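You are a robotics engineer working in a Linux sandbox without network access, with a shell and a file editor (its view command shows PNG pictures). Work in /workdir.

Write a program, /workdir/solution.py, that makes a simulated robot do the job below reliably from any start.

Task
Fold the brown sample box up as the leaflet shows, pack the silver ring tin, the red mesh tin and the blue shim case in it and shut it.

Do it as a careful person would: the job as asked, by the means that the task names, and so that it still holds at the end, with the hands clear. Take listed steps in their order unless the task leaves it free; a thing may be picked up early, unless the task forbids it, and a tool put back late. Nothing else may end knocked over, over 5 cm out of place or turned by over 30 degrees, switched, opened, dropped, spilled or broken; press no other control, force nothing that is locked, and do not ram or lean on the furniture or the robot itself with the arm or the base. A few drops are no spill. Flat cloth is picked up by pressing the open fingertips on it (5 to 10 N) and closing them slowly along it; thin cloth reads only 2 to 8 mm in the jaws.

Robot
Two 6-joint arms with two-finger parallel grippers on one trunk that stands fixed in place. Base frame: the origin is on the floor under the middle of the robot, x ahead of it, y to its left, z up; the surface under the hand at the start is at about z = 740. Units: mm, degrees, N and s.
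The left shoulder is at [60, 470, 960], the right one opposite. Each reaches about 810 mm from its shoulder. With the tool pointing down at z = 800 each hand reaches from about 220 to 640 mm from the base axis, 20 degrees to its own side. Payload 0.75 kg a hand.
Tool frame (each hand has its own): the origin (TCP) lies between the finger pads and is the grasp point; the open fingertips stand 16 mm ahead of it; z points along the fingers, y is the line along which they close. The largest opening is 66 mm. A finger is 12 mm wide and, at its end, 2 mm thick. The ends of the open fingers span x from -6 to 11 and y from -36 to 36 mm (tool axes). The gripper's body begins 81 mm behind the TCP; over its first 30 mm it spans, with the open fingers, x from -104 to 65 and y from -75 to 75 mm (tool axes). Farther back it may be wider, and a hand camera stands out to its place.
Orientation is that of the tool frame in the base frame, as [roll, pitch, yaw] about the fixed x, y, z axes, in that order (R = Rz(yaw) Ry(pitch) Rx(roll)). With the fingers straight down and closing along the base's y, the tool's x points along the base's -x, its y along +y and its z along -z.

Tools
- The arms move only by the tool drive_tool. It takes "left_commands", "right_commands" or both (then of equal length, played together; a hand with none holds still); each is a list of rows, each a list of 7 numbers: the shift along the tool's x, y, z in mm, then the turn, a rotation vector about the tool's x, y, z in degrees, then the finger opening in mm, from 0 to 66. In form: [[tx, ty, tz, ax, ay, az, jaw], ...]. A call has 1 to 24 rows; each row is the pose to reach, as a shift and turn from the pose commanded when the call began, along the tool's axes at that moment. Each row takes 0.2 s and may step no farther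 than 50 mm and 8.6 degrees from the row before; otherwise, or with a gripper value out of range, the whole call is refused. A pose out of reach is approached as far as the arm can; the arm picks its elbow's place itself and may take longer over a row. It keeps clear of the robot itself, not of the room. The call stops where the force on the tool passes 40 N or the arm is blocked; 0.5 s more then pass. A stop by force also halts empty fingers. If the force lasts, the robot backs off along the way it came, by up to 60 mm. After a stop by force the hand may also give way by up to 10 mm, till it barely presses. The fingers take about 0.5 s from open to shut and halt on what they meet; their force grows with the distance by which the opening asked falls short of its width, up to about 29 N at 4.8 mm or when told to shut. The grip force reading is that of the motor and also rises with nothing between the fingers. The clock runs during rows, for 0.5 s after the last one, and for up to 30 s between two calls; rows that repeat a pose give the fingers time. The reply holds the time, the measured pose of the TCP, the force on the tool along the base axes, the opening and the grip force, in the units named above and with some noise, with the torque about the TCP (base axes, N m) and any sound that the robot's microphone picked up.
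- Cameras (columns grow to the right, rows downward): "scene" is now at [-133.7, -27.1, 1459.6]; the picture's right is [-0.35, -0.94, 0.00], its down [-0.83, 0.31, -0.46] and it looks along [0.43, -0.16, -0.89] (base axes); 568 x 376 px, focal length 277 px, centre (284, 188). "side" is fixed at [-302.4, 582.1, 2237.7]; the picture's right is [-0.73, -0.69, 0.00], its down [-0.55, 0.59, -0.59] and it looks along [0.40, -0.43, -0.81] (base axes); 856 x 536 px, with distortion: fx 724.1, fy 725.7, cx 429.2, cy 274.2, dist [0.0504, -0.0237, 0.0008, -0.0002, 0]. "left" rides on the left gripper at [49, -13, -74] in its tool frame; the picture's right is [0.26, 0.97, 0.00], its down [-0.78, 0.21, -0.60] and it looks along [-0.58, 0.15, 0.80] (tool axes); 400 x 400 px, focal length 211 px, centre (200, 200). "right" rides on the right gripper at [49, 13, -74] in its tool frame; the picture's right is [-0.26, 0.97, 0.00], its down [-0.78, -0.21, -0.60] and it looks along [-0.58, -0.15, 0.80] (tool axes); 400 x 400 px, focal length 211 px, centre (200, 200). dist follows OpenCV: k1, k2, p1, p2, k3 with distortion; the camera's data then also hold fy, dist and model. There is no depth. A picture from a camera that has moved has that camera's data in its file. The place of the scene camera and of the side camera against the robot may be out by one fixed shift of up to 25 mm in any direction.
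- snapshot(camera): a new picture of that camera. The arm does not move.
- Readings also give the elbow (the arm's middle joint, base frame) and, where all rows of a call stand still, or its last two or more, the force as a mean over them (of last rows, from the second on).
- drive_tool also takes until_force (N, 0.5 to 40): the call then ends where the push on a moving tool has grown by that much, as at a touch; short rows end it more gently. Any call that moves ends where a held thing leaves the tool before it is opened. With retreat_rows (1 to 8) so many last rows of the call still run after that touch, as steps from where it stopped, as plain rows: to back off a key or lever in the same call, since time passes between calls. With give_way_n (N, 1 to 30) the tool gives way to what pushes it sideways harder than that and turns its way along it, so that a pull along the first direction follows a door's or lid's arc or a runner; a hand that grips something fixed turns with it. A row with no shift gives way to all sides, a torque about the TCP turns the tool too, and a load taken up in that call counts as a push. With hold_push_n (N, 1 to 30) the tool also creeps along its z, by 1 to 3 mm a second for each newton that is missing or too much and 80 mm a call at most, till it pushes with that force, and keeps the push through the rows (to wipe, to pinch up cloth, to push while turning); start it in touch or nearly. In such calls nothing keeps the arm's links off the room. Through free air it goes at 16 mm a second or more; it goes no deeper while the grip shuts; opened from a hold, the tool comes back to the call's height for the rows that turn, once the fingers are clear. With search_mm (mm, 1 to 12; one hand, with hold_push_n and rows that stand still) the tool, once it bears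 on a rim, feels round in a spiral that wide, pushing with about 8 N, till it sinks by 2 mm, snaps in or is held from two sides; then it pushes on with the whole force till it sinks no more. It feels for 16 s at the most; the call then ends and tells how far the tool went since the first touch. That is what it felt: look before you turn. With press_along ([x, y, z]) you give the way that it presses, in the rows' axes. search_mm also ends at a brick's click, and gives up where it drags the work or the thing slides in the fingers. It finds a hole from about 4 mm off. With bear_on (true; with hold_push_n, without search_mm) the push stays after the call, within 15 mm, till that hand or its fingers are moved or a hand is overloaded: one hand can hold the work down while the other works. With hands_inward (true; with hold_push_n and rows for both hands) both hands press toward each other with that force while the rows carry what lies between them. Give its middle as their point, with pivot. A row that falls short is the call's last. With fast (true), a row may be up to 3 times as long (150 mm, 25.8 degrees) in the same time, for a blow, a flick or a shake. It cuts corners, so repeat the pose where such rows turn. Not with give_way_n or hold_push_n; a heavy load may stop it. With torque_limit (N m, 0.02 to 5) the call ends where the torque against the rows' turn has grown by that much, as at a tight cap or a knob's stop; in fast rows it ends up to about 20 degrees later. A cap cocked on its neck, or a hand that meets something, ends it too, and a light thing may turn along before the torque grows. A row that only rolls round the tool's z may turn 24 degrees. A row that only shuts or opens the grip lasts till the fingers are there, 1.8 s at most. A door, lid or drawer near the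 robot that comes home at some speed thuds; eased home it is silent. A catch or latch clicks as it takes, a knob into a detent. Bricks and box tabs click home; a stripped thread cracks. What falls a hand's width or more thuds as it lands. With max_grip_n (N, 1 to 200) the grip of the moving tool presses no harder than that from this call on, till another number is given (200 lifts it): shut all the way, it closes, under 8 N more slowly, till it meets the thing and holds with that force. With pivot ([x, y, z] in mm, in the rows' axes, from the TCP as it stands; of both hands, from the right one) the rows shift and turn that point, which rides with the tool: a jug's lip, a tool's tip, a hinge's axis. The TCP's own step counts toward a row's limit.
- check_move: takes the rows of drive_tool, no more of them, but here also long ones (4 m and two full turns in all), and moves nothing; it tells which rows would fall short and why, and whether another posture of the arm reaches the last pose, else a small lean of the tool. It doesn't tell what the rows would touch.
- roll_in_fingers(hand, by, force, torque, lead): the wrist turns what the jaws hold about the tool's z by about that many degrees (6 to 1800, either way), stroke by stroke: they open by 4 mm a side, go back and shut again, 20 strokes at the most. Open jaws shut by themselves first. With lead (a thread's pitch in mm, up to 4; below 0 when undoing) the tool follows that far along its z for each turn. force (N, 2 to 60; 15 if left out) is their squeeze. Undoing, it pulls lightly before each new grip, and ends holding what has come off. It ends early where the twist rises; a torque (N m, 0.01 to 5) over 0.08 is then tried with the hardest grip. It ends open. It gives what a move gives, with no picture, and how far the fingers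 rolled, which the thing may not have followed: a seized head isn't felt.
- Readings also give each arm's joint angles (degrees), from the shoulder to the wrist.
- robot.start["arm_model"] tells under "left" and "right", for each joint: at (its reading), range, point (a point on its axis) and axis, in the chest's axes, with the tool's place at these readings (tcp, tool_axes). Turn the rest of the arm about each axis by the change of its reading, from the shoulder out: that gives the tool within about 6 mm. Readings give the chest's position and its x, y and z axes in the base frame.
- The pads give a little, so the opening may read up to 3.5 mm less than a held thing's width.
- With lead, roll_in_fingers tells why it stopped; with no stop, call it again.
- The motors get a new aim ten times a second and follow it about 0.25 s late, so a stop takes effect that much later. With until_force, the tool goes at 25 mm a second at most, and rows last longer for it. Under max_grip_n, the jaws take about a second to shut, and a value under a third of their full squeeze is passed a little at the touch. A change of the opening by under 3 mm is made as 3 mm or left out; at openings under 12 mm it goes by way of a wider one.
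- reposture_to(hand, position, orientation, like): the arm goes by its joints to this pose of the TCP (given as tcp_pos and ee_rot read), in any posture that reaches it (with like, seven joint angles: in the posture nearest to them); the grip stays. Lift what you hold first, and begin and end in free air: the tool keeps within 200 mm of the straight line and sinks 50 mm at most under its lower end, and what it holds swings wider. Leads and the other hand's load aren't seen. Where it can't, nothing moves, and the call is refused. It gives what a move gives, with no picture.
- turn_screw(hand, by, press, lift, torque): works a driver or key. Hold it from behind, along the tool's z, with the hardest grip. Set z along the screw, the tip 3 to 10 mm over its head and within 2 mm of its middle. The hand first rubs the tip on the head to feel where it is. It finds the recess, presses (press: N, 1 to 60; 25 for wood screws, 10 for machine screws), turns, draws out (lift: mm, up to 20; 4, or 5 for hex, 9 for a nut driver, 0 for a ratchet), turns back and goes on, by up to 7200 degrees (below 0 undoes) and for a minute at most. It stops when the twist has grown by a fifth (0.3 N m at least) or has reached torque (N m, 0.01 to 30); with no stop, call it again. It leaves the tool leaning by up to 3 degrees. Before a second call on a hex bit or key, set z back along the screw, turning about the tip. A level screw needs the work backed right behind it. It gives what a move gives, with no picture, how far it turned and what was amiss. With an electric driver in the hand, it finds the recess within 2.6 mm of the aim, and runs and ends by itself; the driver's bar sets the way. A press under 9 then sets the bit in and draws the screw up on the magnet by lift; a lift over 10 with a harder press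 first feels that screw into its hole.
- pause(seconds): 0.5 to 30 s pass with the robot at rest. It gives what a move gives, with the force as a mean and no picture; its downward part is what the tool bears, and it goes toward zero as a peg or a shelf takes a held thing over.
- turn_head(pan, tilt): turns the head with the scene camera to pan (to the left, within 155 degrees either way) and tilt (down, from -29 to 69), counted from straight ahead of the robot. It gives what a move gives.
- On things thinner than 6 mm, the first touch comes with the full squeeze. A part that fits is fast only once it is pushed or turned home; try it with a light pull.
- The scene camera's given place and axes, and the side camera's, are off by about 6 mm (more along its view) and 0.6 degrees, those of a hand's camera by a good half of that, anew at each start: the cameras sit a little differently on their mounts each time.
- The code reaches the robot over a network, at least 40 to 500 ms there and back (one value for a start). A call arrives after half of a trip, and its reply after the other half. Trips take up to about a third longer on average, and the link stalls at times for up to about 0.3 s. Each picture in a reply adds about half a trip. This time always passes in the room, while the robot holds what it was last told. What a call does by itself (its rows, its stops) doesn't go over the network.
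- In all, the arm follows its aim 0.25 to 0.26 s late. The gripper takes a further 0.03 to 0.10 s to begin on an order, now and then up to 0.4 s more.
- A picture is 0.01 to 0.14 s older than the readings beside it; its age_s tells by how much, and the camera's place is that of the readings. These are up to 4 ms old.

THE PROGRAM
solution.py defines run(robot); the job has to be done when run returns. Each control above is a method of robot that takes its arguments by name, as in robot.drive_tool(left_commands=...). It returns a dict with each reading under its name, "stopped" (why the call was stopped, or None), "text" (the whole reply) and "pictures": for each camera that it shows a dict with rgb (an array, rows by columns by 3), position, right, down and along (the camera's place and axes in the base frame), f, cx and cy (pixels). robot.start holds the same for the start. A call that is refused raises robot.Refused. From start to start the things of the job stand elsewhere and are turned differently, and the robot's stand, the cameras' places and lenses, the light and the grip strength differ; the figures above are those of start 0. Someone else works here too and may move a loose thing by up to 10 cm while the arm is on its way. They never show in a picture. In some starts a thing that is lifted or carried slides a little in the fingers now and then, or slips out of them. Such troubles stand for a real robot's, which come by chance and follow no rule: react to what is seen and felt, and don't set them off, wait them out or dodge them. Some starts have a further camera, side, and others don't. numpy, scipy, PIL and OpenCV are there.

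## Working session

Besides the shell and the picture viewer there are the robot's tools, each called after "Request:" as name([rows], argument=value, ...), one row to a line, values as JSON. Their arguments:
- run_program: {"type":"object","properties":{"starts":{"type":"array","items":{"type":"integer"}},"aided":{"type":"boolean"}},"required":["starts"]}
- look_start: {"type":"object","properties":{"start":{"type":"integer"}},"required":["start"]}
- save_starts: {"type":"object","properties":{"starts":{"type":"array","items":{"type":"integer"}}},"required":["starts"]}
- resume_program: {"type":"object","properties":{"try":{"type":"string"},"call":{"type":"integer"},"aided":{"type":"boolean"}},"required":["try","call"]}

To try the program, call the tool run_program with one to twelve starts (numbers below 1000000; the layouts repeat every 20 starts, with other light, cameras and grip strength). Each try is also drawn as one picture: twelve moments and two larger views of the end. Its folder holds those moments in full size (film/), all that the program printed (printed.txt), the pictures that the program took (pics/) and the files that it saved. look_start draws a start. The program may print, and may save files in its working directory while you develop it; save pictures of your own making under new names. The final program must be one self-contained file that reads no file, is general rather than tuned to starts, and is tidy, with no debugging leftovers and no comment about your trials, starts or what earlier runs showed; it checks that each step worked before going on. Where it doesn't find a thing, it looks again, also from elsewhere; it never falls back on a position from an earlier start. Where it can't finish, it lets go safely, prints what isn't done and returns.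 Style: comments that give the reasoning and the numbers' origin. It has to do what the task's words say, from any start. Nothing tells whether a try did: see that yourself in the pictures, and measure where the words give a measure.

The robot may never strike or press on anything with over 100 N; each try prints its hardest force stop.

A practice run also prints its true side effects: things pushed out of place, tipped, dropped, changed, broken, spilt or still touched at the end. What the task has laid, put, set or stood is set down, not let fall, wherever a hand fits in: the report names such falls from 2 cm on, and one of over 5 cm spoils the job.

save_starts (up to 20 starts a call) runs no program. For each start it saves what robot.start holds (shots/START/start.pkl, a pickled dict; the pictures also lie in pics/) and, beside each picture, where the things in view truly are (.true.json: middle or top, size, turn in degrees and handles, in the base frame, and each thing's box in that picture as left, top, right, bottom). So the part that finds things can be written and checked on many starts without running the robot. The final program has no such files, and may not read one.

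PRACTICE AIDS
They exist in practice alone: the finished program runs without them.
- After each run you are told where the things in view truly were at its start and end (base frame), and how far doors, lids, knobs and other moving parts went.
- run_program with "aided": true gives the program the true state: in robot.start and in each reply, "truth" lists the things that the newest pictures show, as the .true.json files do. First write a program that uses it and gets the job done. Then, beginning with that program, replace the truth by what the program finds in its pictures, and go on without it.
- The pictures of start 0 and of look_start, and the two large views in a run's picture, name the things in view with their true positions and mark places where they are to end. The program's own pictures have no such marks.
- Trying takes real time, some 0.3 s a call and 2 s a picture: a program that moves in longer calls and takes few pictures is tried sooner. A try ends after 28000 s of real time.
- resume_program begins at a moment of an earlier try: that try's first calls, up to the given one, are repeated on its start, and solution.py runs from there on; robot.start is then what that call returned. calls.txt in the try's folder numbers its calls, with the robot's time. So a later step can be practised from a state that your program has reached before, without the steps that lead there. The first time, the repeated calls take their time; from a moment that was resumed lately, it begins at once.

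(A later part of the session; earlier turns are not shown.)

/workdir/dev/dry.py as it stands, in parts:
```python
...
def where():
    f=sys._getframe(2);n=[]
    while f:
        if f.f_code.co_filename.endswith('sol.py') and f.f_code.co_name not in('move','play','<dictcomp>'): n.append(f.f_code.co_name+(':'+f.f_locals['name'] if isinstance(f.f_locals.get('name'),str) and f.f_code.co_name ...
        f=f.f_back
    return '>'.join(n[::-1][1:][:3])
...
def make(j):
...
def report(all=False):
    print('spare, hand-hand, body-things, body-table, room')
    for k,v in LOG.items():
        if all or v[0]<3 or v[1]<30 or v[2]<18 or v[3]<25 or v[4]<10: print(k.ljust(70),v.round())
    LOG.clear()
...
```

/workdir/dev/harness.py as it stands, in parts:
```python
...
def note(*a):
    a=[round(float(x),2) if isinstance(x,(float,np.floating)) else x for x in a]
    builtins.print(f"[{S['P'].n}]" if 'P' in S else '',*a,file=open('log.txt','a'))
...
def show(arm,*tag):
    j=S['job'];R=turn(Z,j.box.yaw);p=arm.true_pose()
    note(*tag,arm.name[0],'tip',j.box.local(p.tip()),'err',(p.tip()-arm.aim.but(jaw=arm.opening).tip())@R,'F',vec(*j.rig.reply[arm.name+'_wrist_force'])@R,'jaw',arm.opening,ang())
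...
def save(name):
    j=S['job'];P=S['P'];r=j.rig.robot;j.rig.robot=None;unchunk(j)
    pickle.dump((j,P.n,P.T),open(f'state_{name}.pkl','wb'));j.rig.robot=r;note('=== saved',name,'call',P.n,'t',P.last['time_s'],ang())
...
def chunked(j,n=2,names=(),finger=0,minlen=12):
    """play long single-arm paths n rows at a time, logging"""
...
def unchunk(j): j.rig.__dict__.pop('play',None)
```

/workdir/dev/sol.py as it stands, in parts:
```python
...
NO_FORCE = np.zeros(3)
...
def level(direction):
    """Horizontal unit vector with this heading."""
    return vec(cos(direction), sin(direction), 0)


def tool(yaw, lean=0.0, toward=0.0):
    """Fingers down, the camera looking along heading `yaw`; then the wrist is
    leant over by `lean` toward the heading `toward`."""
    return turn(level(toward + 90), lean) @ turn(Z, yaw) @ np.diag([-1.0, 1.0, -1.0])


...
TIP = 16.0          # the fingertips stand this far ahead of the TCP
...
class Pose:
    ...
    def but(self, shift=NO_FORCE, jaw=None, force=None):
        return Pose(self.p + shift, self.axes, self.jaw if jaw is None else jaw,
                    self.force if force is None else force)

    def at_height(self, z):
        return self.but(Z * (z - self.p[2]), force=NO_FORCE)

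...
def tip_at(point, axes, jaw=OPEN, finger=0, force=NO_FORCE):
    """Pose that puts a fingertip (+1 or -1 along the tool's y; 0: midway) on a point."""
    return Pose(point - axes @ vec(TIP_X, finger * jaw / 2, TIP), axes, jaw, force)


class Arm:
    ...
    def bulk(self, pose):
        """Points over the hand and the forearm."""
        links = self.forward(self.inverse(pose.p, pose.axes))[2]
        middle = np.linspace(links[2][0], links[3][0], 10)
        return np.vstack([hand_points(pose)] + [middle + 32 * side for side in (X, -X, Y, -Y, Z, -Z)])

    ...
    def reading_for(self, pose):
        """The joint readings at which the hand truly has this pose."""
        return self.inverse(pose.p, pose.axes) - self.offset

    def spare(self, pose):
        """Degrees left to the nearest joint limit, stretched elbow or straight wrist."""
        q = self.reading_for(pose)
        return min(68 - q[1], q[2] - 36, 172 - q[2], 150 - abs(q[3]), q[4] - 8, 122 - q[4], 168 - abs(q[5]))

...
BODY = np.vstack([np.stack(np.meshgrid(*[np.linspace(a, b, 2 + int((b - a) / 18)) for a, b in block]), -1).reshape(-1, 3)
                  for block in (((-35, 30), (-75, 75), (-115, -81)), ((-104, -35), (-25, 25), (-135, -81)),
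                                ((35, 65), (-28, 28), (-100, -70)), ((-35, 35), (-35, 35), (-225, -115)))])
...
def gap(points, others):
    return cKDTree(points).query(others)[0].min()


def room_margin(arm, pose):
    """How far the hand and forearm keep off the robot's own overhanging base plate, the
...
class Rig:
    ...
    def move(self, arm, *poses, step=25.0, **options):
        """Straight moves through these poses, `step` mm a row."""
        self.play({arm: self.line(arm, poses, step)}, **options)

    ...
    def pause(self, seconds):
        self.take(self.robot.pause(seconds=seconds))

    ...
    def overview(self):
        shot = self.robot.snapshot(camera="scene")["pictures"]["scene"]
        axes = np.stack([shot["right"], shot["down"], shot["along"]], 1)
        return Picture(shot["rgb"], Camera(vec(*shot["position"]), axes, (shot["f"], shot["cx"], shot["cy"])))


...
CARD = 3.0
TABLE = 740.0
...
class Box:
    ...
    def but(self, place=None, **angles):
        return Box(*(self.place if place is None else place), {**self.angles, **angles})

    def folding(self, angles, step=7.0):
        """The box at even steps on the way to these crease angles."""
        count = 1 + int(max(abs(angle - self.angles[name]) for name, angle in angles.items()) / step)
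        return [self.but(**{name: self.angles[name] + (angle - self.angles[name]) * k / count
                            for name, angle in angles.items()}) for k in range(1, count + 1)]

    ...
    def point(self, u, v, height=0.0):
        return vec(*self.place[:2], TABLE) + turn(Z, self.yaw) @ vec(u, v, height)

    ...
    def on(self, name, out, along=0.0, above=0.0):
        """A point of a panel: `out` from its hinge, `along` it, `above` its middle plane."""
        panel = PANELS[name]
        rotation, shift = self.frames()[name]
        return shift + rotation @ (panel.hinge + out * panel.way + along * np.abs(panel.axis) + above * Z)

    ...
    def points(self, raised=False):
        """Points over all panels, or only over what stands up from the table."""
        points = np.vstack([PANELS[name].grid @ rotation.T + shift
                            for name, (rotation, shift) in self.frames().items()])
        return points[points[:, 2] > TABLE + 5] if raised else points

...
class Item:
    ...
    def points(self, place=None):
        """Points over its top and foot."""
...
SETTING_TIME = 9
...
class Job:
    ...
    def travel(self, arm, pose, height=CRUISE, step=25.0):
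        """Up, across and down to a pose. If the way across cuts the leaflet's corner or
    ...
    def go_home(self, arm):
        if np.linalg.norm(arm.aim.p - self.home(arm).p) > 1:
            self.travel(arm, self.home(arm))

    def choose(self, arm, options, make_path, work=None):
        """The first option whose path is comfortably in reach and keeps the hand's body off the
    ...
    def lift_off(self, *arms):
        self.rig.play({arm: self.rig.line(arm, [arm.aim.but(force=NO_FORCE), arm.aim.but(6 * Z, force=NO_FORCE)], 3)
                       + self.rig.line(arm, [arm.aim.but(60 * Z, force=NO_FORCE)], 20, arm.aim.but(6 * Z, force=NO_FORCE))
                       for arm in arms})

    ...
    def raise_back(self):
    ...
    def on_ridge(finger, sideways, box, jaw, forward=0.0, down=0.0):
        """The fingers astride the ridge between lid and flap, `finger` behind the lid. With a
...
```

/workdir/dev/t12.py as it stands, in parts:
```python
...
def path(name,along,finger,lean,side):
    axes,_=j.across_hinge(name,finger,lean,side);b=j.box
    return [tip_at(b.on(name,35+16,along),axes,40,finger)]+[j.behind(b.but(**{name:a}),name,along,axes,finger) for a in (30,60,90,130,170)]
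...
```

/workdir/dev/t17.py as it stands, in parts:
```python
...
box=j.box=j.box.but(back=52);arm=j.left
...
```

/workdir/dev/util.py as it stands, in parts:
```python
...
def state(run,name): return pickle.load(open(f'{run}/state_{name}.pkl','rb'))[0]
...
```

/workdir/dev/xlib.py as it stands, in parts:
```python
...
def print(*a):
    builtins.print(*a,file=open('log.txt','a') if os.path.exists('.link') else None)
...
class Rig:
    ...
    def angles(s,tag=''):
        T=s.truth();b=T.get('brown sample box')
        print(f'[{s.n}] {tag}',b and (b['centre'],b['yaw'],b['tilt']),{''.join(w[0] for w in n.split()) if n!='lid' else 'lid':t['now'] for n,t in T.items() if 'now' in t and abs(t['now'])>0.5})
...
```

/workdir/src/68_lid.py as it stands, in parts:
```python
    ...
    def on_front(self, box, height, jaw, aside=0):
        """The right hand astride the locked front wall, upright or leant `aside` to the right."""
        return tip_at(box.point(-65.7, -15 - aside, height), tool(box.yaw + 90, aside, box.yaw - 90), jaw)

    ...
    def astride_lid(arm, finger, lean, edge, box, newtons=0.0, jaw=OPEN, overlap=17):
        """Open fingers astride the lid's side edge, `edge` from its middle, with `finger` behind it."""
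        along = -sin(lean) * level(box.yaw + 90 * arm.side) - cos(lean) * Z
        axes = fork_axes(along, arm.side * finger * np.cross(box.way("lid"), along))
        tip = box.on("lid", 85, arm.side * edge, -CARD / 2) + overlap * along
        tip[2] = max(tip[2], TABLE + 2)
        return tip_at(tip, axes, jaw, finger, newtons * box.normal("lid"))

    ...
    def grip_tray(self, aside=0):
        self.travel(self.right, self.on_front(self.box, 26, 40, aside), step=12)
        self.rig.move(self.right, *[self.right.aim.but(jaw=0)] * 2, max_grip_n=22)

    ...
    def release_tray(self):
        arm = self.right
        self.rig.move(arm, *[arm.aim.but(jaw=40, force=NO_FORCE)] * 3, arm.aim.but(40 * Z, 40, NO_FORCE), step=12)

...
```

```bash
cd /workdir && cat src/68_lid.py dev/harness.py dev/dry.py dev/t16.py lg.sh build.sh; cat dev/util.py
```

```text
    # ---- the lid

    def on_front(self, box, height, jaw, aside=0):
        """The right hand astride the locked front wall, upright or leant `aside` to the right."""
        return tip_at(box.point(-65.7, -15 - aside, height), tool(box.yaw + 90, aside, box.yaw - 90), jaw)

    def drag(self, goal):
        """Take the tray by its front wall and slide it to a place."""
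        rig, arm = self.rig, self.right
        for attempt in range(4):
            self.find_box(arm)
            way = goal - self.box.place
            if np.hypot(*way[:2]) < 8 + 2 * attempt and abs(way[2]) < 3 + attempt:
                return
            self.travel(arm, self.on_front(self.box, 28, 40), step=12)
            rig.move(arm, *[arm.aim.but(jaw=0)] * 2, max_grip_n=15)
            rig.move(arm, *[self.on_front(self.box.but(place), 28, 0) for place in np.linspace(self.box.place, goal, 12)])
            rig.home_in(arm)
            show(arm, "dragged")
            self.box = self.box.but(goal)
            rig.move(arm, *[arm.aim.but(jaw=40)] * 3, arm.aim.but(40 * Z, jaw=40), step=12)
        raise Trouble("the tray could not be slid into reach")

    def to_lid_station(self):
        self.box = self.box.but(front=90, top=90, inner=90, **{"left side": 89, "right side": 89,
                                                                 "left front ear": 90, "right front ear": 90})
        self.lift_off(self.left)
        self.go_home(self.left)
        self.drag(FLAP_PLACE)

    @staticmethod
    def astride_lid(arm, finger, lean, edge, box, newtons=0.0, jaw=OPEN, overlap=17):
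        """Open fingers astride the lid's side edge, `edge` from its middle, with `finger` behind it."""
        along = -sin(lean) * level(box.yaw + 90 * arm.side) - cos(lean) * Z
        axes = fork_axes(along, arm.side * finger * np.cross(box.way("lid"), along))
        tip = box.on("lid", 85, arm.side * edge, -CARD / 2) + overlap * along
        tip[2] = max(tip[2], TABLE + 2)
        return tip_at(tip, axes, jaw, finger, newtons * box.normal("lid"))

    def fork_for_lid(self, arm, edge, boxes):
        option, _ = self.choose(arm, product((1, -1), (48, 42, 36)), lambda finger, lean: [
            self.astride_lid(arm, finger, lean, edge, box) for box in boxes])
        note("fork", option)
        return partial(self.astride_lid, arm, *option, edge)

    def grip_tray(self, aside=0):
        self.travel(self.right, self.on_front(self.box, 26, 40, aside), step=12)
        self.rig.move(self.right, *[self.right.aim.but(jaw=0)] * 2, max_grip_n=22)

    def crease_back(self):
        rig, arm, box = self.rig, self.left, self.box
        outward, ups = level(box.yaw + 90), box.but(back=6).folding({"back": 90, "lid": 7}, 5)
        self.grip_tray()
        fork = self.fork_for_lid(arm, 121.7, ups)
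        upright, edge, tilt = self.right.aim, box.point(-70.5, 0), turn(-outward, 10)
        rig.move(self.right, Pose(edge + tilt @ (upright.p - edge), tilt @ upright.axes, 0), step=3)
        rig.picture(self.right);show(self.right, "tilted")
        under = fork(box.but(back=6))
        self.travel(arm, under.but(28 * outward + 25 * Z))
        rig.move(arm, under.but(22 * outward), under, step=10)
        rig.picture(arm);show(arm, "under")
        rig.move(self.right, upright.but(force=-3 * Z), step=3)
        show(arm, "lowered")
        rig.move(arm, *[fork(b, min(k / 2, 2.2)) for k, b in enumerate(ups)])
        show(arm, "raised")
        downs = [fork(b, np.interp(b.angles["back"], (30, 50), (-1.5, 0)), 16, 12)
                 for b in ups[-1].folding({"back": 4, "lid": 0}, 6)]
        rig.move(arm, *downs, downs[-1])
        show(arm, "laid back")
        free = fork(box.but(back=5), 0, 50, 12)
        rig.move(arm, free, free, free, free.but(30 * outward + 10 * Z))
        show(arm, "released")
        self.release_tray()
        self.box = box.but(back=12)

    def release_tray(self):
        arm = self.right
        self.rig.move(arm, *[arm.aim.but(jaw=40, force=NO_FORCE)] * 3, arm.aim.but(40 * Z, 40, NO_FORCE), step=12)

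    def plan_tab(self, arm, name, alongs, spots):
        """How the hand is to fold a wing or the flap, and where the other one pins the lid."""
        outward = turn(Z, self.box.yaw) @ PANELS[name].way
        (along, sideways, lean, finger), work = self.choose(
            arm, product(alongs, (0, -12, 12, -24, 24), (48, 42, 36), (1, -1)), lambda along, sideways, lean, finger: [
                self.behind(self.box.but(**{name: a}), name, along, *self.across_hinge(name, finger, lean, sideways))
                .but(out * outward) for a, out in ((25, 30), (25, 0), (60, 0), (110, 0), (160, 0))])
        note(name, along, sideways, lean, finger)
        pose = self.pressing_pose(self.other(arm), [[self.box.point(*spot, CARD)] for spot in spots], (25, 32, 40, 18), work)
        return along, partial(self.across_hinge, name, finger, sideways=sideways), lean, pose

    def fold_tab(self, arm, name, angle, alongs, spots):
        holder = self.other(arm)
        self.go_home(holder)
        # With the lid pressed flat, the set of the back crease rocks the tray up.
        self.box = self.box.but(base=self.box.angles["back"], **{name: 25})
        along, hand, lean, pose = self.plan_tab(arm, name, alongs, spots)
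        self.fold_over(arm, name, along, hand, [({}, 0, lean), ({name: 120}, 7.5, lean), ({name: angle}, 8, lean)],
                       pin=partial(self.press, holder, pose, 28, 6 * turn(Z, self.box.yaw) @ PANELS[name].way, 45))
        self.lift_off(holder)
        self.go_home(holder)
        self.box = self.box.but(base=0)
        self.measure(arm, [name, "back"], *PANELS[name].hinge[:2])

    def fold_wing(self, arm):
        self.fold_tab(arm, f"{arm.name} wing", 162, (0,), ((180, 5 * arm.side), (195, 0)))

    def fold_flap(self):
        self.fold_tab(self.left, "flap", 162, (30, 10), ((185, -30), (175, -35)))

    def raise_back(self):
        rig, arm, box = self.rig, self.left, self.box
        outward, ups = level(box.yaw + 90), [box] + box.folding({"back": 90, "lid": 7}, 5)
        self.grip_tray(15)
        fork = self.fork_for_lid(arm, 87, ups)
        under = fork(box).but(-4 * Z)
        self.travel(arm, under.but(24 * outward), step=12)
        rig.move(arm, under, step=8)
        show(arm, "under")
        rig.move(arm, *[fork(b, min(k / 2, 2.4)) for k, b in enumerate(ups)])
        show(arm, "raised")
        rig.pause(SETTING_TIME)
        downs = [fork(b) for b in ups[-1].folding({"back": 40, "lid": 0}, 6)]
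        rig.move(arm, *downs, downs[-1].but(-70 * downs[-1].axes[:, 2]))
        show(arm, "released")
        self.release_tray()
        self.go_home(self.right)
        self.box = box.but(back=52)
        self.measure(arm, ["back", "lid"], 70, 0, 240)

    @staticmethod
    def on_ridge(finger, sideways, box, jaw, forward=0.0, down=0.0):
        """The fingers astride the ridge between lid and flap, `finger` behind the lid. With a
        narrow gap the ridge nests between the two tips, so that they cannot slide off."""
        swung = box.angles["back"] + box.angles["lid"]
        tip = box.on("lid", 129 - np.interp(swung, (115, 150), (14, 22)), 0, -CARD / 2)
        if swung < 90:
            tip = box.on("lid", 129, 0, -CARD / 2) - 14 * Z
        axes = tool(box.yaw - 90 * finger, sideways, box.yaw + 90)
        return tip_at(tip, axes, jaw, finger, -forward * level(box.yaw) - down * Z)

    def shut(self):
        rig, arm, box = self.rig, self.left, self.box
        ups = [box] + box.folding({"back": 90, "lid": 10}, 5) + box.but(back=90, lid=10).folding({"lid": 30}, 5)
        downs = ups[-1].folding({"lid": 90}, 4)
        self.grip_tray(28)
        option, _ = self.choose(arm, product((20, 28, 36), (1, -1)), lambda sideways, finger: [
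            self.on_ridge(finger, sideways, b, 60) for b in ups + downs[:1]])
        note("ridge", option)
        ridge = partial(self.on_ridge, *option[::-1])
        self.travel(arm, ridge(box, 60).but(14 * level(box.yaw)), height=TABLE + 215, step=12)
        rig.move(arm, *[ridge(b, 60, min(k, 2.2)) for k, b in enumerate(ups)])
        show(arm, "over")
        rig.move(arm, *[ridge(ups[-1], jaw, 2.2, 1) for jaw in range(56, 21, -4)], ridge(ups[-1], 22, 0.8, 3.5))
        show(arm, "nested")
        holder = self.right
        loose = holder.aim.but(jaw=26)
        rig.move(holder, loose, loose, loose, loose.but(-45 * loose.axes[:, 2]), step=10)
        rig.move(holder, holder.aim.but(-70 * Y))
        show(arm, "alone")
        rig.move(arm, *[ridge(b, 22, 0.5, 3.5) for b in downs])
        show(arm, "down")
        rig.move(arm, *[ridge(downs[-1], jaw, 0, 5) for jaw in (18, 14, 10, 5, 0)], *[ridge(downs[-1], 0, 0, 25)] * 2)
        show(arm, "pressed")
        rig.pause(SETTING_TIME)
        self.lift_off(arm)
        show(arm, "off")
"""dev harness: logs calls, saves pictures with beliefs and truth, checkpoints"""
import sys,os,pickle,time,traceback,builtins
sys.path.insert(0,'/workdir/dev')
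import numpy as np, sol
from sol import *
np.set_printoptions(precision=1,suppress=True,linewidth=220)
NAMES={'left side':'left side','right side':'right side','left front ear':'left front ear','right front ear':'right front ear','left back ear':'left back ear','right back ear':'right back ear','front wall':'front','wall top':'top','inner wall':'inner','back wall':'back','lid':'lid','left lid wing':'left wing','right lid wing':'right wing','tuck flap':'flap','lid flap':'flap','flap':'flap'}
S={}
def note(*a):
    a=[round(float(x),2) if isinstance(x,(float,np.floating)) else x for x in a]
    builtins.print(f"[{S['P'].n}]" if 'P' in S else '',*a,file=open('log.txt','a'))
sol.note=note
class Proxy:
    def __init__(s,robot,n=0,T=None):
        s.r=robot;s.n=n;s.start=robot.start;s.Refused=robot.Refused;s.T=T or {};s.age={};s.eat(robot.start);s.last=robot.start;s.tag=''
    def eat(s,r):
        for t in r.get('truth',[]) or []: k=t['name'].replace('brown sample box ','');k=NAMES.get(k,k);s.T[k]=t;s.age[k]=s.n
    def __getattr__(s,name):
        f=getattr(s.r,name)
        def call(**kw):
            r=f(**kw);s.n+=1;s.eat(r)
            if name=='snapshot':
                j=S['job'];c=kw['camera'];arm={'left':j.left,'right':j.right}.get(c)
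                pickle.dump(dict(cam=c,shot=r['pictures'][c],camera=arm and arm.camera(),read=arm and arm.read,opening=arm and arm.opening,hands=[a.true_pose() for a in j.rig.arms],box=j.box,T=s.T,age=s.age,n=s.n,tag=sys._getframe(2).f_code.co_name+'<'+sys._getframe(3).f_code.co_name),open(f'snap{s.n:04d}.pkl','wb'))
            else:
                if 'left_tcp_pos' in r: s.last=r
                extra=[l[:150] for l in r.get('text','').split('\n') if l and not l.startswith(('time_s','left_','right_','chest','head pan','left joints','right joints','truth','stops so'))]
                if extra and name!='check_move': note('  !!',name,extra)
                j=S.get('job')
                if j: pickle.dump((s.n,name,[(a.joints,a.going,a.trim,a.commanded,a.aim) for a in j.rig.arms],{k:v for k,v in r.items() if k not in('text','pictures','truth')},s.T),open('calls.pkl','ab'))
            return r
        return call
def truth_angles(): return {k:t['now'] for k,t in S['P'].T.items() if 'now' in t}
def ang():
    P=S['P'];b=P.T.get('brown sample box')
    if not b: return ''
    short=lambda n:''.join(w[0] for w in n.split()) if ' ' in n else n
    return f"T{[int(c) for c in b['centre']]} {b['yaw']+90:.0f} t{b['tilt']} "+' '.join(f"{short(k)}={t['now']:.0f}"+('' if P.age.get(k)==P.n else '?') for k,t in sorted(P.T.items()) if 'now' in t and abs(t['now'])>1.5)
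def show(arm,*tag):
    j=S['job'];R=turn(Z,j.box.yaw);p=arm.true_pose()
    note(*tag,arm.name[0],'tip',j.box.local(p.tip()),'err',(p.tip()-arm.aim.but(jaw=arm.opening).tip())@R,'F',vec(*j.rig.reply[arm.name+'_wrist_force'])@R,'jaw',arm.opening,ang())
sol.show=show;sol.ang=ang;sol.truth_angles=truth_angles;sol.S=S
def save(name):
    j=S['job'];P=S['P'];r=j.rig.robot;j.rig.robot=None;unchunk(j)
    pickle.dump((j,P.n,P.T),open(f'state_{name}.pkl','wb'));j.rig.robot=r;note('=== saved',name,'call',P.n,'t',P.last['time_s'],ang())
def play(robot,stages,state=None,at=None):
    if state:
        j,n,T=pickle.load(open(state,'rb'))
        j.rig.__dict__.setdefault('clicks',0)
        if at:
            f=open(f'/workdir/runs/{at[0]}/calls.pkl','rb')
            while True:
                n,_,arms,reply,T=pickle.load(f)
                if n==at[1]: break
            for a,v in zip(j.rig.arms,arms): a.joints,a.going,a.trim,a.commanded,a.aim=v
            j.rig.take(reply)
        P=S['P']=Proxy(robot,n,T);j.rig.robot=P
    else:
        P=S['P']=Proxy(robot);j=Job(P)
    S['job']=j
    try:
        for st in stages:
            if callable(st): st(j);save(st.__name__.strip('<>'))
            else: eval('j.'+st+('' if '(' in st else '()'),{**vars(sol),'j':j});save(''.join(c for c in st if c.isalnum() or c=='_'))
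    except Exception: note(traceback.format_exc()[-900:]);note(ang())
sol.debug=lambda *a:None
sol.save=save
def chunked(j,n=2,names=(),finger=0,minlen=12):
    """play long single-arm paths n rows at a time, logging"""
    rig=j.rig;old=type(rig).play
    def play(paths,**o):
        L=max(map(len,paths.values()))
        if L<minlen or sys._getframe(1).f_code.co_name=='travel': return old(rig,paths,**o)
        for k in range(0,L,n):
            old(rig,{a:p[k:k+n] or p[-1:] for a,p in paths.items()},**o)
            t=truth_angles()
            for a in paths: note(k,a.name[0],[t.get(m) for m in names],j.box.local(a.true_pose().tip(finger)),'aim',j.box.local(a.aim.tip(finger)),a.aim.force@turn(Z,j.box.yaw),'F',vec(*rig.reply[a.name+'_wrist_force'])@turn(Z,j.box.yaw),a.opening)
    rig.play=play
def unchunk(j): j.rig.__dict__.pop('play',None)
"""dry run with ideal kinematics: reach and clearances"""
from util import *
import harness
sol.save=lambda n:None;sol.note=lambda *a:print(*a) if a[0]=="choose" else None;sol.show=lambda *a:None;sol.ang=lambda:''
LOG={}
def where():
    f=sys._getframe(2);n=[]
    while f:
        if f.f_code.co_filename.endswith('sol.py') and f.f_code.co_name not in('move','play','<dictcomp>'): n.append(f.f_code.co_name+(':'+f.f_locals['name'] if isinstance(f.f_locals.get('name'),str) and f.f_code.co_name not in('measure',) else ''))
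        f=f.f_back
    return '>'.join(n[::-1][1:][:3])
def fore(a):
    L=a.forward(a.inverse(a.aim.p,a.aim.axes))[2];f=np.linspace(L[2][0],L[3][0],14)
    return np.vstack([f+30*d for d in(X,-X,Y,-Y,Z,-Z)])
def make(j):
    rig=j.rig
    def play(paths,**o):
        w=where();ob=cKDTree(j.obstacles())
        for k in range(max(map(len,paths.values()))):
            for arm,p in paths.items():
                new=p[min(k,len(p)-1)];a,b=arm.commanded;arm.aim=new;c,d=arm.commanded=arm.command_for(new)
                if np.linalg.norm(c-a)>50 or np.linalg.norm(to_rotvec(b.T@d))>8.6: print('STEP',w,np.linalg.norm(c-a),np.linalg.norm(to_rotvec(b.T@d)))
                arm.read=arm.joints;arm.opening=new.jaw
            H=[np.vstack([hand_points(a.aim),fore(a)]) for a in rig.arms];hh=gap(*H)
            for arm in paths:
                body=arm.aim.p+BODY@arm.aim.axes.T
                room=max([m for m in(-20,-10,0,10,20,30) if clear_of_room(arm,arm.aim,m)]+[-99])
                v=vec(arm.spare(arm.aim),hh,ob.query(body)[0].min(),body[:,2].min()-TABLE,room);key=w+' '+arm.name[0]
                LOG[key]=np.minimum(LOG.get(key,v),v)
    rig.play=play;rig.pause=lambda s:None;rig.picture=lambda a:None;j.locate=lambda p:True
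def report(all=False):
    print('spare, hand-hand, body-things, body-table, room')
    for k,v in LOG.items():
        if all or v[0]<3 or v[1]<30 or v[2]<18 or v[3]<25 or v[4]<10: print(k.ljust(70),v.round())
    LOG.clear()
def fresh(run='runs/013_start0'):
    j=state(run,'calibrate');k=Job.__new__(Job);rig=j.rig
    R=sol.Rig;sol.Rig=lambda r:rig;k.__init__(None);sol.Rig=R;k.box=j.box;make(k);return k
def verbose(): sol.debug=lambda o,m,path,f:print('   ',o,round(m),np.min([f(p) for p in path[::-3]+path[:1]],0).round())
def verbose():
    def dbg(o,m,path,f):
        arm=sys._getframe(1).f_locals['arm'];q=np.array([arm.reading_for(p) for p in path])
        print('   ',o,round(m),np.min([f(p) for p in path[::-3]+path[:1]],0).round(),q.min(0)[1:].round(),q.max(0)[1:].round())
    sol.debug=dbg
def verbose(fn=None):
    def dbg(o,m,path,f):
        if not path or (fn and sys._getframe(2).f_code.co_name!=fn): return
        arm=sys._getframe(1).f_locals['arm'];q=np.array([arm.reading_for(p) for p in path])
        if m>0: print('   ',str(o).replace('np.float64','').replace('array',''),round(m),np.min([f(p) for p in path[::-3]+path[:1]],0).round(),q.min(0)[1:].round(),q.max(0)[1:].round())
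    sol.debug=dbg
from dry import *
sol.note=print
j=state('runs/053_start0','fold_wingjright');make(j);j.gauge=lambda p,n:None
j.raise_back();j.shut();report(True)
#!/bin/sh
# usage: lg.sh [sed-delete-pattern of angle tags]
f=$(ls -d /workdir/runs/* | tail -1)/log.txt
if [ -n "$1" ]; then sed -E "s/ ($1)=[-0-9?]*//g" $f; else cat $f; fi | cut -c1-220
#!/bin/sh
cd /workdir; cat src/[0-9]*.py > dev/sol.py
import sys;sys.path.insert(0,'/workdir/dev')
from sol import *
import sol,pickle,glob,json,time
np.set_printoptions(precision=2,suppress=True,linewidth=200)
def calls(run):
    f=open(f'{run}/calls.pkl','rb');o=[]
    while True:
        try: o.append(pickle.load(f))
        except EOFError: return o
def snaps(run,tag=''):
    for f in sorted(glob.glob(f'{run}/snap*.pkl')):
        r=pickle.load(open(f,'rb'));r['file']=f
        if tag in r['tag']: yield r
def campic(shot): return Picture(shot['rgb'],Camera(vec(*shot['position']),np.stack([shot["right"], shot["down"], shot["along"]], 1),(shot['f'],shot['cx'],shot['cy'])))
def pic(r): return Picture(r['shot']['rgb'],r['camera']) if r['camera'] else campic(r['shot'])
def state(run,name): return pickle.load(open(f'{run}/state_{name}.pkl','rb'))[0]
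def sheet(ims,cols,path='/workdir/pics/m1.png'):
    ims=[np.uint8(np.clip(np.nan_to_num(i),0,255)) for i in ims];ims=[i if i.ndim==3 else np.dstack([i]*3) for i in ims]
    h=max(i.shape[0] for i in ims);w=max(i.shape[1] for i in ims);ims=[np.pad(i,((0,h-i.shape[0]),(0,w-i.shape[1]),(0,0))) for i in ims]
    ims+=[ims[0]*0]*(-len(ims)%cols);cv2.imwrite(path,np.vstack([np.hstack(ims[i:i+cols]) for i in range(0,len(ims),cols)])[...,::-1])
```

```bash
cd /workdir && ls pics start0/pics runs/053_start0 | head -100; cat runs/053_start0/log.txt | tail -12 | cut -c1-250
```

```text
pics:
m1.png
m2.png

runs/053_start0:
calls.pkl
calls.txt
film
film.png
log.txt
pics
printed.txt
snap0329.pkl
snap0332.pkl
snap0354.pkl
snap0368.pkl
snap0370.pkl
snap0376.pkl
snap0394.pkl
solution.py
state_crease_back.pkl
state_dragLID_PLACE.pkl
state_fold_flap.pkl
state_fold_wingjleft.pkl
state_fold_wingjright.pkl

start0/pics:
000_left.json
000_left.png
000_right.json
000_right.png
000_scene.json
000_scene.png
000_side.json
000_side.png
[370] locate [-0.6  0.4 -0.2] [ 315.2 -184.5   50.5] 0.98 128 T[311, -184, 741] 50 t0 back=13? flap=103 front=89 inner=91 lbe=84 lfe=90? ls=89 lw=103 rbe=84 rfe=90? rs=89 top=88
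[373] dragged r tip [ 64.4 153.2  27.7] err [-0.9 -0.7 -0.3] F [-8.3 -3.2  2.1] jaw 9.0 T[297, -11, 742] 10 t0 back=13 flap=103 front=89 inner=92 lbe=84? lfe=90? ls=89 lw=103 rbe=84 rfe=90? rs=89 top=88
[376] locate [-0.   0.3  0.2] [300.   -9.7  10.2] 0.95 169 T[297, -10, 741] 10 t0 back=14 flap=103 front=89 inner=91 lbe=84 lfe=90? ls=89? lw=103 rbe=84 rfe=90? rs=89 top=88
[376] === saved dragLID_PLACE call 376 t 1135.7 T[297, -10, 741] 10 t0 back=14 flap=103 front=89 inner=91 lbe=84 lfe=90? ls=89? lw=103 rbe=84 rfe=90? rs=89 top=88
[377] right wing 0 0 42 -1
[382] under r tip [185.  -86.1  28.6] err [-0.  -0.3 -0.1] F [-12.   -4.9   2.6] jaw 65.9 T[297, -10, 741] 10 t0 back=14 flap=103 front=89? inner=91 lbe=84 lfe=90? ls=89 lw=103 rbe=84 rfe=90? rs=89 top=88
[384] pinned r tip [185.5 -88.   23.6] err [ 0.5 -2.2 -5.1] F [-0.9 -1.2 -0.5] jaw 65.9 T[298, -9, 758] 9 t14 back=14 flap=103 front=89? inner=91 lbe=84 lfe=90? ls=89 lw=103 rbe=84 rfe=90? rs=89 rw=19 top=88
[386] folded r tip [181.4 -48.8  20. ] err [-3.6  2.2 -3.4] F [-12.7  -8.4  11.2] jaw 39.9 T[298, -9, 758] 9 t14 back=14 flap=103 front=89? inner=91 lbe=84 lfe=90? ls=89 lw=103 rbe=84 rfe=90? rs=89 rw=172 top=88
[387] held r tip [181.7 -48.7  20. ] err [-3.3  2.3 -3.3] F [-8.1 -6.8  9.9] jaw 39.8 T[298, -9, 758] 9 t14 back=14 flap=103 front=89? inner=91 lbe=84 lfe=90? ls=89 lw=103 rbe=84 rfe=90? rs=89 rw=172 top=88
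[388] released r tip [182.5 -89.   60.6] err [-2.5  1.3 -5.5] F [11.6  4.6 -4.9] jaw 40.2 T[298, -9, 758] 9 t14 back=14 flap=103 front=89? inner=91 lbe=84 lfe=90? ls=89 lw=103 rbe=84 rfe=90? rs=89 rw=103 top=88
[394] locate [ 0.7 -0.4 -0.5] [300.7 -10.2   9.7] 0.99 102 T[296, -10, 741] 9 t0 back=14 flap=103 front=89? inner=91 lbe=84 lfe=90? ls=89 lw=103 rbe=84 rfe=90? rs=89 rw=103 top=88
[394] === saved fold_wingjright call 394 t 1200.8 T[296, -10, 741] 9 t0 back=14 flap=103 front=89? inner=91 lbe=84 lfe=90? ls=89 lw=103 rbe=84 rfe=90? rs=89 rw=103 top=88
```

View /workdir/start0/pics/000_side.png

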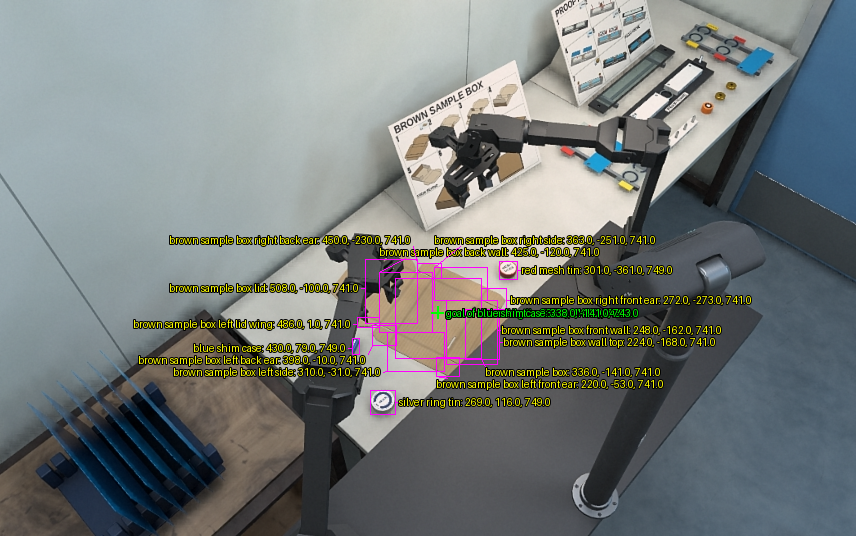

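```bash
cd /workdir && cat dev/t17.py; cat > dev/t18.py <<'E'
from dry import *
sol.note=print
j=state('runs/053_start0','fold_wingjright');make(j);j.gauge=lambda p,n:None
j.box=j.box.but(back=52,lid=5);box=j.box
ups=[box.but(back=90,lid=l) for l in (0,10,20,30,40)]
for yawoff in (90,-90):
  for aside in (15,28,38):
    for v in (-45,-60,-72):
      h=tip_at(box.point(-65.7,v,26),tool(box.yaw+yawoff,aside,box.yaw-90),9)
      H=j.right.bulk(h);body=h.p+BODY@h.axes.T
      print(yawoff,aside,v,'spare',round(j.right.spare(h)),j.right.reading_for(h)[3:].round(),'room',round(room_margin(j.right,h)),'lid',[round(gap(body,b.points())) for b in ups],
        'hand',[[round(gap(H,j.left.bulk(j.on_ridge(f,20,b,40)))) for b in ups] for f in(1,-1)])
E
python3 dev/t18.py
```

```text
from dry import *
j=state('runs/053_start0','fold_wingjright');make(j)
box=j.box=j.box.but(back=52);arm=j.left
j.grip_tray(28);H=j.right.bulk(j.right.aim)
for sw in (20,28,36):
  for f in (1,):
    for bk,ld in ((52,0),(70,5),(90,10),(90,30),(90,34),(90,60),(90,90)):
        b=box.but(back=bk,lid=ld);p=j.on_ridge(f,sw,b,60 if ld<40 else 22)
        print(sw,f,bk+ld,arm.reading_for(p).round(),round(arm.spare(p)),'hh',gap(H,arm.bulk(p)).round(),'room',room_margin(arm,p).round(),'thing',gap(j.obstacles(),p.p+BODY@p.axes.T).round(),'holder-lid',gap(b.points()[b.points()[:,2]>TABLE+50],H).round())
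90 15 -45 spare 27 [ 19.  35. -51.] room 8 lid [26, 6, 3, 2, 2] hand [[41, 32, 15, 3, 3], [41, 34, 14, 3, 1]]
90 15 -60 spare 26 [ 20.  34. -54.] room 8 lid [26, 6, 4, 2, 3] hand [[53, 34, 16, 4, 1], [51, 32, 12, 5, 3]]
90 15 -72 spare 25 [ 21.  33. -56.] room 8 lid [26, 8, 3, 2, 3] hand [[53, 33, 14, 2, 4], [53, 34, 16, 2, 2]]
90 28 -45 spare 18 [ 54.  26. -88.] room 2 lid [26, 7, 4, 3, 2] hand [[52, 34, 18, 3, 2], [55, 37, 19, 2, 4]]
90 28 -60 spare 18 [ 57.  26. -92.] room 3 lid [26, 8, 3, 2, 4] hand [[59, 42, 25, 9, 7], [62, 44, 27, 10, 11]]
90 28 -72 spare 18 [ 59.  26. -95.] room 5 lid [27, 11, 3, 3, 4] hand [[65, 48, 32, 19, 19], [67, 50, 33, 21, 22]]
90 38 -45 spare 21 [  88.   29. -124.] room 1 lid [27, 11, 5, 2, 1] hand [[64, 46, 28, 16, 16], [65, 47, 30, 19, 21]]
90 38 -60 spare 22 [  89.   30. -127.] room 3 lid [28, 15, 9, 6, 4] hand [[70, 53, 39, 31, 31], [71, 55, 41, 34, 35]]
90 38 -72 spare 23 [  90.   31. -129.] room 5 lid [34, 25, 21, 17, 16] hand [[76, 61, 49, 43, 43], [78, 63, 51, 46, 47]]
-90 15 -45 spare 26 [ 20.  34. 128.] room 5 lid [26, 6, 2, 3, 1] hand [[52, 42, 24, 10, 8], [52, 47, 28, 13, 9]]
-90 15 -60 spare 25 [ 21.  33. 125.] room 5 lid [26, 6, 3, 4, 3] hand [[65, 48, 33, 25, 20], [65, 53, 37, 25, 20]]
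-90 15 -72 spare 24 [ 22.  32. 123.] room 7 lid [26, 9, 6, 1, 3] hand [[70, 55, 42, 36, 31], [76, 60, 46, 36, 31]]
-90 28 -45 spare 18 [56. 26. 89.] room 3 lid [26, 10, 4, 4, 3] hand [[75, 59, 44, 32, 27], [75, 59, 44, 32, 27]]
-90 28 -60 spare 18 [59. 26. 85.] room 4 lid [26, 12, 4, 2, 4] hand [[84, 69, 55, 45, 41], [84, 69, 55, 45, 42]]
-90 28 -72 spare 18 [60. 26. 82.] room 5 lid [30, 19, 14, 10, 9] hand [[90, 76, 64, 56, 53], [90, 76, 64, 56, 54]]
-90 38 -45 spare 21 [90. 29. 53.] room 2 lid [27, 13, 5, 3, 2] hand [[85, 70, 57, 48, 45], [85, 70, 57, 48, 45]]
-90 38 -60 spare 22 [91. 30. 50.] room 4 lid [33, 23, 19, 15, 9] hand [[94, 81, 70, 62, 60], [94, 81, 70, 62, 60]]
-90 38 -72 spare 23 [91. 31. 48.] room 5 lid [41, 34, 30, 19, 14] hand [[102, 90, 80, 74, 72], [102, 90, 80, 74, 72]]
```

```bash
cd /workdir && python3 - <<'E'
s=open('src/68_lid.py').read()
s=s.replace("""        return tip_at(box.point(-65.7, -15 - aside, height), tool(box.yaw + 90, aside, box.yaw - 90), jaw)
""","""        yaw = box.yaw + (-90 if aside else 90)
        return tip_at(box.point(-65.7, -15 - aside, height), tool(yaw, aside, box.yaw - 90), jaw)
""")
s=s.replace("""        self.travel(self.right, self.on_front(self.box, 26, 40, aside), step=12)
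        self.rig.move(self.right, *[self.right.aim.but(jaw=0)] * 2, max_grip_n=22)
""","""        pose = self.on_front(self.box, 28, 34, aside)
        self.travel(self.right, pose.but(-30 * pose.axes[:, 2]))
        self.rig.move(self.right, pose, pose, step=8)
        self.rig.move(self.right, *[pose.but(jaw=0)] * 2, max_grip_n=22)
""")
s=s.replace("""        self.rig.move(arm, *[arm.aim.but(jaw=40, force=NO_FORCE)] * 3, arm.aim.but(40 * Z, 40, NO_FORCE), step=12)
""","""        loose = arm.aim.but(jaw=30, force=NO_FORCE)
        self.rig.move(arm, loose, loose, loose, loose.but(-45 * loose.axes[:, 2]), step=10)
""")
s=s.replace("self.grip_tray(15)","self.grip_tray(38)").replace("self.grip_tray(28)","self.grip_tray(38)")
a=s.index("    @staticmethod\n    def on_ridge")
s=s[:a]+'''    @staticmethod
    def on_ridge(finger, sideways, box, jaw, forward=0.0, down=0.0):
        """The fingers astride the ridge between lid and flap, `finger` behind the lid. With a
        narrow gap the ridge nests between the two tips, so that they cannot slide off."""
        swung = box.angles["back"] + box.angles["lid"]
        tip = box.on("lid", 129 - np.interp(swung, (105, 150), (13, 22)), 0, -CARD / 2)
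        if swung < 90:
            tip = box.on("lid", 129, 0, -CARD / 2) - 13 * Z
        axes = tool(box.yaw - 90 * finger, sideways, box.yaw + 90)
        return tip_at(tip, axes, jaw, finger, -forward * level(box.yaw) - down * Z)

    def shut(self):
        rig, arm, box = self.rig, self.left, self.box
        ups = [box] + box.folding({"back": 90, "lid": 18}, 5)
        downs = ups[-1].folding({"lid": 90}, 4)
        self.grip_tray(38)
        option, _ = self.choose(arm, product((12, 20, 28, 36), (1, -1)), lambda sideways, finger: [
            self.on_ridge(finger, sideways, b, 60) for b in ups + downs[:1]])
        note("ridge", option)
        ridge = partial(self.on_ridge, *option[::-1])
        self.travel(arm, ridge(box, 60).but(14 * level(box.yaw)), height=TABLE + 215, step=12)
        rig.move(arm, *[ridge(b, 60, min(k, 2.2)) for k, b in enumerate(ups)])
        show(arm, "over")
        rig.move(arm, *[ridge(ups[-1], jaw, 2.2, 1) for jaw in range(56, 21, -4)], ridge(ups[-1], 22, 1.5, 4))
        show(arm, "nested")
        save("nested")
        self.release_tray()
        rig.move(self.right, self.right.aim.but(-70 * Y))
        show(arm, "alone")
        rig.move(arm, *[ridge(b, 22, np.interp(b.angles["lid"], (18, 50), (1.5, 0.5)), 4) for b in downs])
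        show(arm, "down")
        rig.move(arm, *[ridge(downs[-1], jaw, 0, 5) for jaw in (18, 14, 10, 5, 0)], *[ridge(downs[-1], 0, 0, 25)] * 2)
        show(arm, "pressed")
        rig.pause(SETTING_TIME)
        self.lift_off(arm)
        show(arm, "off")
'''
open('src/68_lid.py','w').write(s)
E
./build.sh; python3 dev/t16.py
```

```text
fork (1, 48)
ridge (12, 1)
spare, hand-hand, body-things, body-table, room
grip_tray>travel r                                                     [20. 54. 90. 62.  0.]
grip_tray r                                                            [ 22. 101.  60.  38.   0.]
travel l                                                               [ -9. 109.  45.  46. -10.]
 l                                                                     [13. 58. 45. 46.  0.]
release_tray r                                                         [22. 75. 60. 38.  0.]
go_home>travel r                                                       [ 25. 235. 120.  92.  20.]
measure>look_from>travel l                                             [ 13. 173.  57. 149.  30.]
 r                                                                     [25. 98. 64. 74. 10.]
lift_off l                                                             [ 29.  69.  73. 117.  30.]
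```

```bash
cd /workdir && sed -i 's/return .>..join(n\[::-1\]\[1:\]\[:3\])/return ">".join(n[::-1][:4])/' dev/dry.py && cat > dev/t16.py <<'E'
from dry import *
sol.note=print
j=state('runs/053_start0','fold_wingjright');make(j);j.gauge=lambda p,n:None
j.raise_back();report(True)
old=j.rig.play
def play(paths,**o):
    if 'travel' in where() and j.left in paths:
        for p in paths[j.left]: print(p.p.round(),j.left.reading_for(p).round(),room_margin(j.left,p).round())
    old(paths,**o)
j.rig.play=play
j.shut();report(True)
E
python3 dev/t16.py
```

```text
fork (1, 48)
spare, hand-hand, body-things, body-table, room
raise_back>grip_tray>travel r                                          [ 20. 171.  90.  62.   0.]
raise_back>grip_tray r                                                 [ 22. 279.  60.  38.   0.]
raise_back>travel l                                                    [ 27. 192.  63.  46. -10.]
raise_back l                                                           [ 16. 136.  53.  46.   0.]
raise_back>release_tray r                                              [ 22. 220.  60.  38.   0.]
raise_back>go_home>travel r                                            [ 25. 235. 120.  92.  20.]
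raise_back>measure>look_from>travel l                                  [ 13. 173.  57. 149.  30.]
ridge (12, 1)
[366.  13. 938.] [-58.  44.  46.   2.  90.  23.] 132.0
[366.  13. 955.] [-58.  44.  42.   2.  94.  23.] 136.0
[389.  11. 955.] [-55.  46.  39.   1.  93.  25.] 155.0
[412.  11. 954.] [-53.  48.  35.  -1.  92.  28.] 171.0
[435.  13. 955.] [-50.  50.  31.  -3.  91.  30.] 185.0
[459.  17. 955.] [-48.  52.  27.  -4.  90.  32.] 186.0
[459.  17. 944.] [-48.  51.  31.  -4.  87.  33.] 183.0
[459.  17. 933.] [-48.  51.  35.  -4.  85.  33.] 173.0
[459.  17. 923.] [-48.  50.  37.  -4.  82.  33.] 163.0
[459.  17. 912.] [-48.  50.  39.  -4.  80.  34.] 152.0
[459.  17. 901.] [-48.  50.  41.  -5.  78.  34.] 145.0
[459.  17. 890.] [-48.  51.  43.  -5.  76.  34.] 145.0
[459.  17. 880.] [-48.  51.  45.  -5.  75.  34.] 141.0
[459.  17. 880.] [-48.  51.  45.  -5.  75.  34.] 141.0
spare, hand-hand, body-things, body-table, room
shut>grip_tray>travel r                                                [23. 54. 90. 62.  0.]
shut>grip_tray r                                                       [ 22. 101.  60.  38.   0.]
shut>travel l                                                          [ -9. 109.  45. 195.  30.]
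shut l                                                                 [ 13.  58.  45. 117.  20.]
shut>release_tray r                                                    [22. 75. 60. 38.  0.]
shut r                                                                 [25. 98. 64. 74. 10.]
shut>lift_off l                                                        [ 29.  69.  73. 117.  30.]
```

```bash
cd /workdir && python3 - <<'E'
s=open('src/68_lid.py').read()
s=s.replace("""        option, _ = self.choose(arm, product((1, -1), (48, 42, 36)), lambda finger, lean: [
            self.astride_lid(arm, finger, lean, edge, box) for box in boxes])
""","""        outward = level(self.box.yaw + 90 * arm.side)
        option, _ = self.choose(arm, product((1, -1), (48, 42, 36)), lambda finger, lean: [
            self.astride_lid(arm, finger, lean, edge, box).but(out * outward)
            for box, out in [(boxes[0], 26)] + [(box, 0) for box in boxes]])
""")
s=s.replace("""        option, _ = self.choose(arm, product((12, 20, 28, 36), (1, -1)), lambda sideways, finger: [
            self.on_ridge(finger, sideways, b, 60) for b in ups + downs[:1]])
        note("ridge", option)
        ridge = partial(self.on_ridge, *option[::-1])
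        self.travel(arm, ridge(box, 60).but(14 * level(box.yaw)), height=TABLE + 215, step=12)
""","""        height = box.points()[:, 2].max() + TIP + 14
        option, (over, *_) = self.choose(arm, product((12, 20, 28, 36), (1, -1)), lambda sideways, finger: [
            self.on_ridge(finger, sideways, box, 60).but(14 * level(box.yaw)).at_height(height),
            *[self.on_ridge(finger, sideways, b, 60) for b in ups + downs[:1]]])
        note("ridge", option)
        ridge = partial(self.on_ridge, *option[::-1])
        self.travel(arm, over.at_height(ridge(box, 60).p[2]), height, step=12)
""")
open('src/68_lid.py','w').write(s)
E
./build.sh; cat > dev/t16.py <<'E'
from dry import *
sol.note=print
j=state('runs/053_start0','fold_wingjright');make(j);j.gauge=lambda p,n:None
j.raise_back();j.shut();report(True)
E
python3 dev/t16.py
```

```text
fork (1, 42)
ridge (20, 1)
spare, hand-hand, body-things, body-table, room
raise_back>grip_tray>travel r                                          [ 20. 171.  90.  62.   0.]
raise_back>grip_tray r                                                 [ 22. 279.  60.  38.   0.]
raise_back>travel l                                                    [ 26. 200.  67.  56.   0.]
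raise_back l                                                           [ 14. 136.  50.  56.  10.]
raise_back>release_tray r                                              [ 22. 214.  60.  38.   0.]
raise_back>go_home>travel r                                            [ 25. 230. 120.  92.  20.]
raise_back>measure>look_from>travel l                                  [ 13. 173.  68. 164.  30.]
shut>grip_tray>travel r                                                [23. 54. 90. 62.  0.]
shut>grip_tray r                                                       [ 22. 101.  60.  38.   0.]
shut>travel l                                                          [ 13. 101.  37. 183.  30.]
shut l                                                                 [ 25.  58.  37. 106.  20.]
shut>release_tray r                                                    [22. 75. 60. 38.  0.]
shut r                                                                 [ 25. 113.  64.  74.  10.]
shut>lift_off l                                                        [ 26.  86.  61. 106.  20.]
```

```bash
cd /workdir && cat > solution.py <<'E'
import sys; sys.path.insert(0,'/workdir/dev')
from harness import *
def shut(j):
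    chunked(j,3,['back','lid','flap'],1,minlen=10); j.shut(); unchunk(j); j.rig.pause(10); show(j.left,'later'); j.go_home(j.left); j.go_home(j.right); j.rig.overview(); j.rig.pause(10); show(j.left,'end')
def run(robot): play(robot,['raise_back',shut],'/workdir/runs/053_start0/state_fold_wingjright.pkl')
E
```

```text
(no output)
```

Request:
resume_program(try="runs/053_start0", call=394, aided=true)

```text
start 0: the program ran to its end; ended at 1344 s after 39 calls; force stops 0; side effects: none; picture: runs/054_start0/film.png
truly, at the start (base frame, mm): brown sample box middle [336.0, -141.0, 741.0], turned -76.0 degrees; silver ring tin middle [269.0, 116.0, 749.0], turned -93.0 degrees; brown sample box inside top [338.0, -141.0, 743.0], turned -76.0 degrees; red mesh tin middle [301.0, -361.0, 749.0], turned -104.0 degrees; blue shim case middle [430.0, 79.0, 749.0], turned -66.0 degrees; brown sample box left back ear middle [398.0, -10.0, 741.0], turned to 0.0 degrees (shut 90.0, open 0.0); brown sample box left side middle [310.0, -31.0, 741.0], turned to 0.0 degrees (shut 90.0, open 0.0); brown sample box left lid wing middle [486.0, 1.0, 741.0], turned to 0.0 degrees (shut 90.0, open 0.0); brown sample box left front ear middle [220.0, -53.0, 741.0], turned to -0.0 degrees (shut 90.0, open 0.0); brown sample box back wall middle [425.0, -120.0, 741.0], turned to -0.0 degrees (shut 90.0, open 0.0); brown sample box right side middle [363.0, -251.0, 741.0], turned to 0.0 degrees (shut 90.0, open 0.0); brown sample box right back ear middle [450.0, -230.0, 741.0], turned to 0.0 degrees (shut 90.0, open 0.0); brown sample box lid middle [508.0, -100.0, 741.0], turned to -0.0 degrees (shut 90.0, open 0.0); brown sample box right front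 ear middle [272.0, -273.0, 741.0], turned to -0.0 degrees (shut 90.0, open 0.0); brown sample box front wall middle [248.0, -162.0, 741.0], turned to -0.0 degrees (shut 90.0, open 0.0); brown sample box wall top middle [224.0, -168.0, 741.0], turned to -0.0 degrees (shut 90.0, open 0.0)
truly, at the end (base frame, mm): brown sample box middle [278.0, -1.0, 741.0], turned -80.0 degrees; silver ring tin middle [255.0, 152.0, 749.0], turned -48.0 degrees; brown sample box inside top [280.0, -1.0, 743.0], turned -80.0 degrees; red mesh tin middle [301.0, -361.0, 749.0], turned -104.0 degrees; blue shim case middle [345.0, 144.0, 749.0], turned -91.0 degrees; brown sample box left lid wing middle [320.0, 92.0, 833.0], turned to 102.8 degrees (shut 90.0, open 0.0); brown sample box left side middle [262.0, 89.0, 763.0], turned to 89.6 degrees (shut 90.0, open 0.0); brown sample box left back ear middle [332.0, 77.0, 763.0], turned to 86.6 degrees (shut 90.0, open 0.0); brown sample box lid flap middle [315.0, 6.0, 887.0], turned to 103.1 degrees (shut 90.0, open 0.0); brown sample box lid middle [350.0, 12.0, 836.0], turned to 56.9 degrees (shut 90.0, open 0.0); brown sample box right lid wing middle [350.0, -72.0, 833.0], turned to 103.0 degrees (shut 90.0, open 0.0); brown sample box back wall middle [359.0, 14.0, 759.0], turned to 52.8 degrees (shut 90.0, open 0.0); brown sample box right side middle [295.0, -91.0, 763.0], turned to 89.6 degrees (shut 90.0, open 0.0); brown sample box wall top middle [213.0, -13.0, 785.0], turned to 86.1 degrees (shut 90.0, open 0.0); brown sample box inner wall middle [217.0, -12.0, 764.0], turned to 92.9 degrees (shut 90.0, open 0.0); brown sample box front wall middle [210.0, -13.0, 763.0], turned to 89.3 degrees (shut 90.0, open 0.0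)
truly, parts that move: brown sample box left back ear turns from 90 (shut) to 0 (open) degrees: 0 at the start, 0 to 90.1 on the way, 86.6 at the end; brown sample box left side turns from 90 (shut) to 0 (open) degrees: 0 at the start, 0 to 89.6 on the way, 89.6 at the end; brown sample box left lid wing turns from 90 (shut) to 0 (open) degrees: 0 at the start, 0 to 172 on the way, 102.8 at the end; brown sample box left front ear turns from 90 (shut) to 0 (open) degrees: -0 at the start, -0 to -0 on the way, -0 at the end; brown sample box back wall turns from 90 (shut) to 0 (open) degrees: -0 at the start, -2.5 to 90.6 on the way, 52.8 at the end; brown sample box right side turns from 90 (shut) to 0 (open) degrees: 0 at the start, 0 to 89.6 on the way, 89.6 at the end; brown sample box right back ear turns from 90 (shut) to 0 (open) degrees: 0 at the start, 0 to 90.1 on the way, 86.6 at the end; brown sample box lid turns from 90 (shut) to 0 (open) degrees: -0 at the start, -2.4 to 93.3 on the way, 56.9 at the end
```

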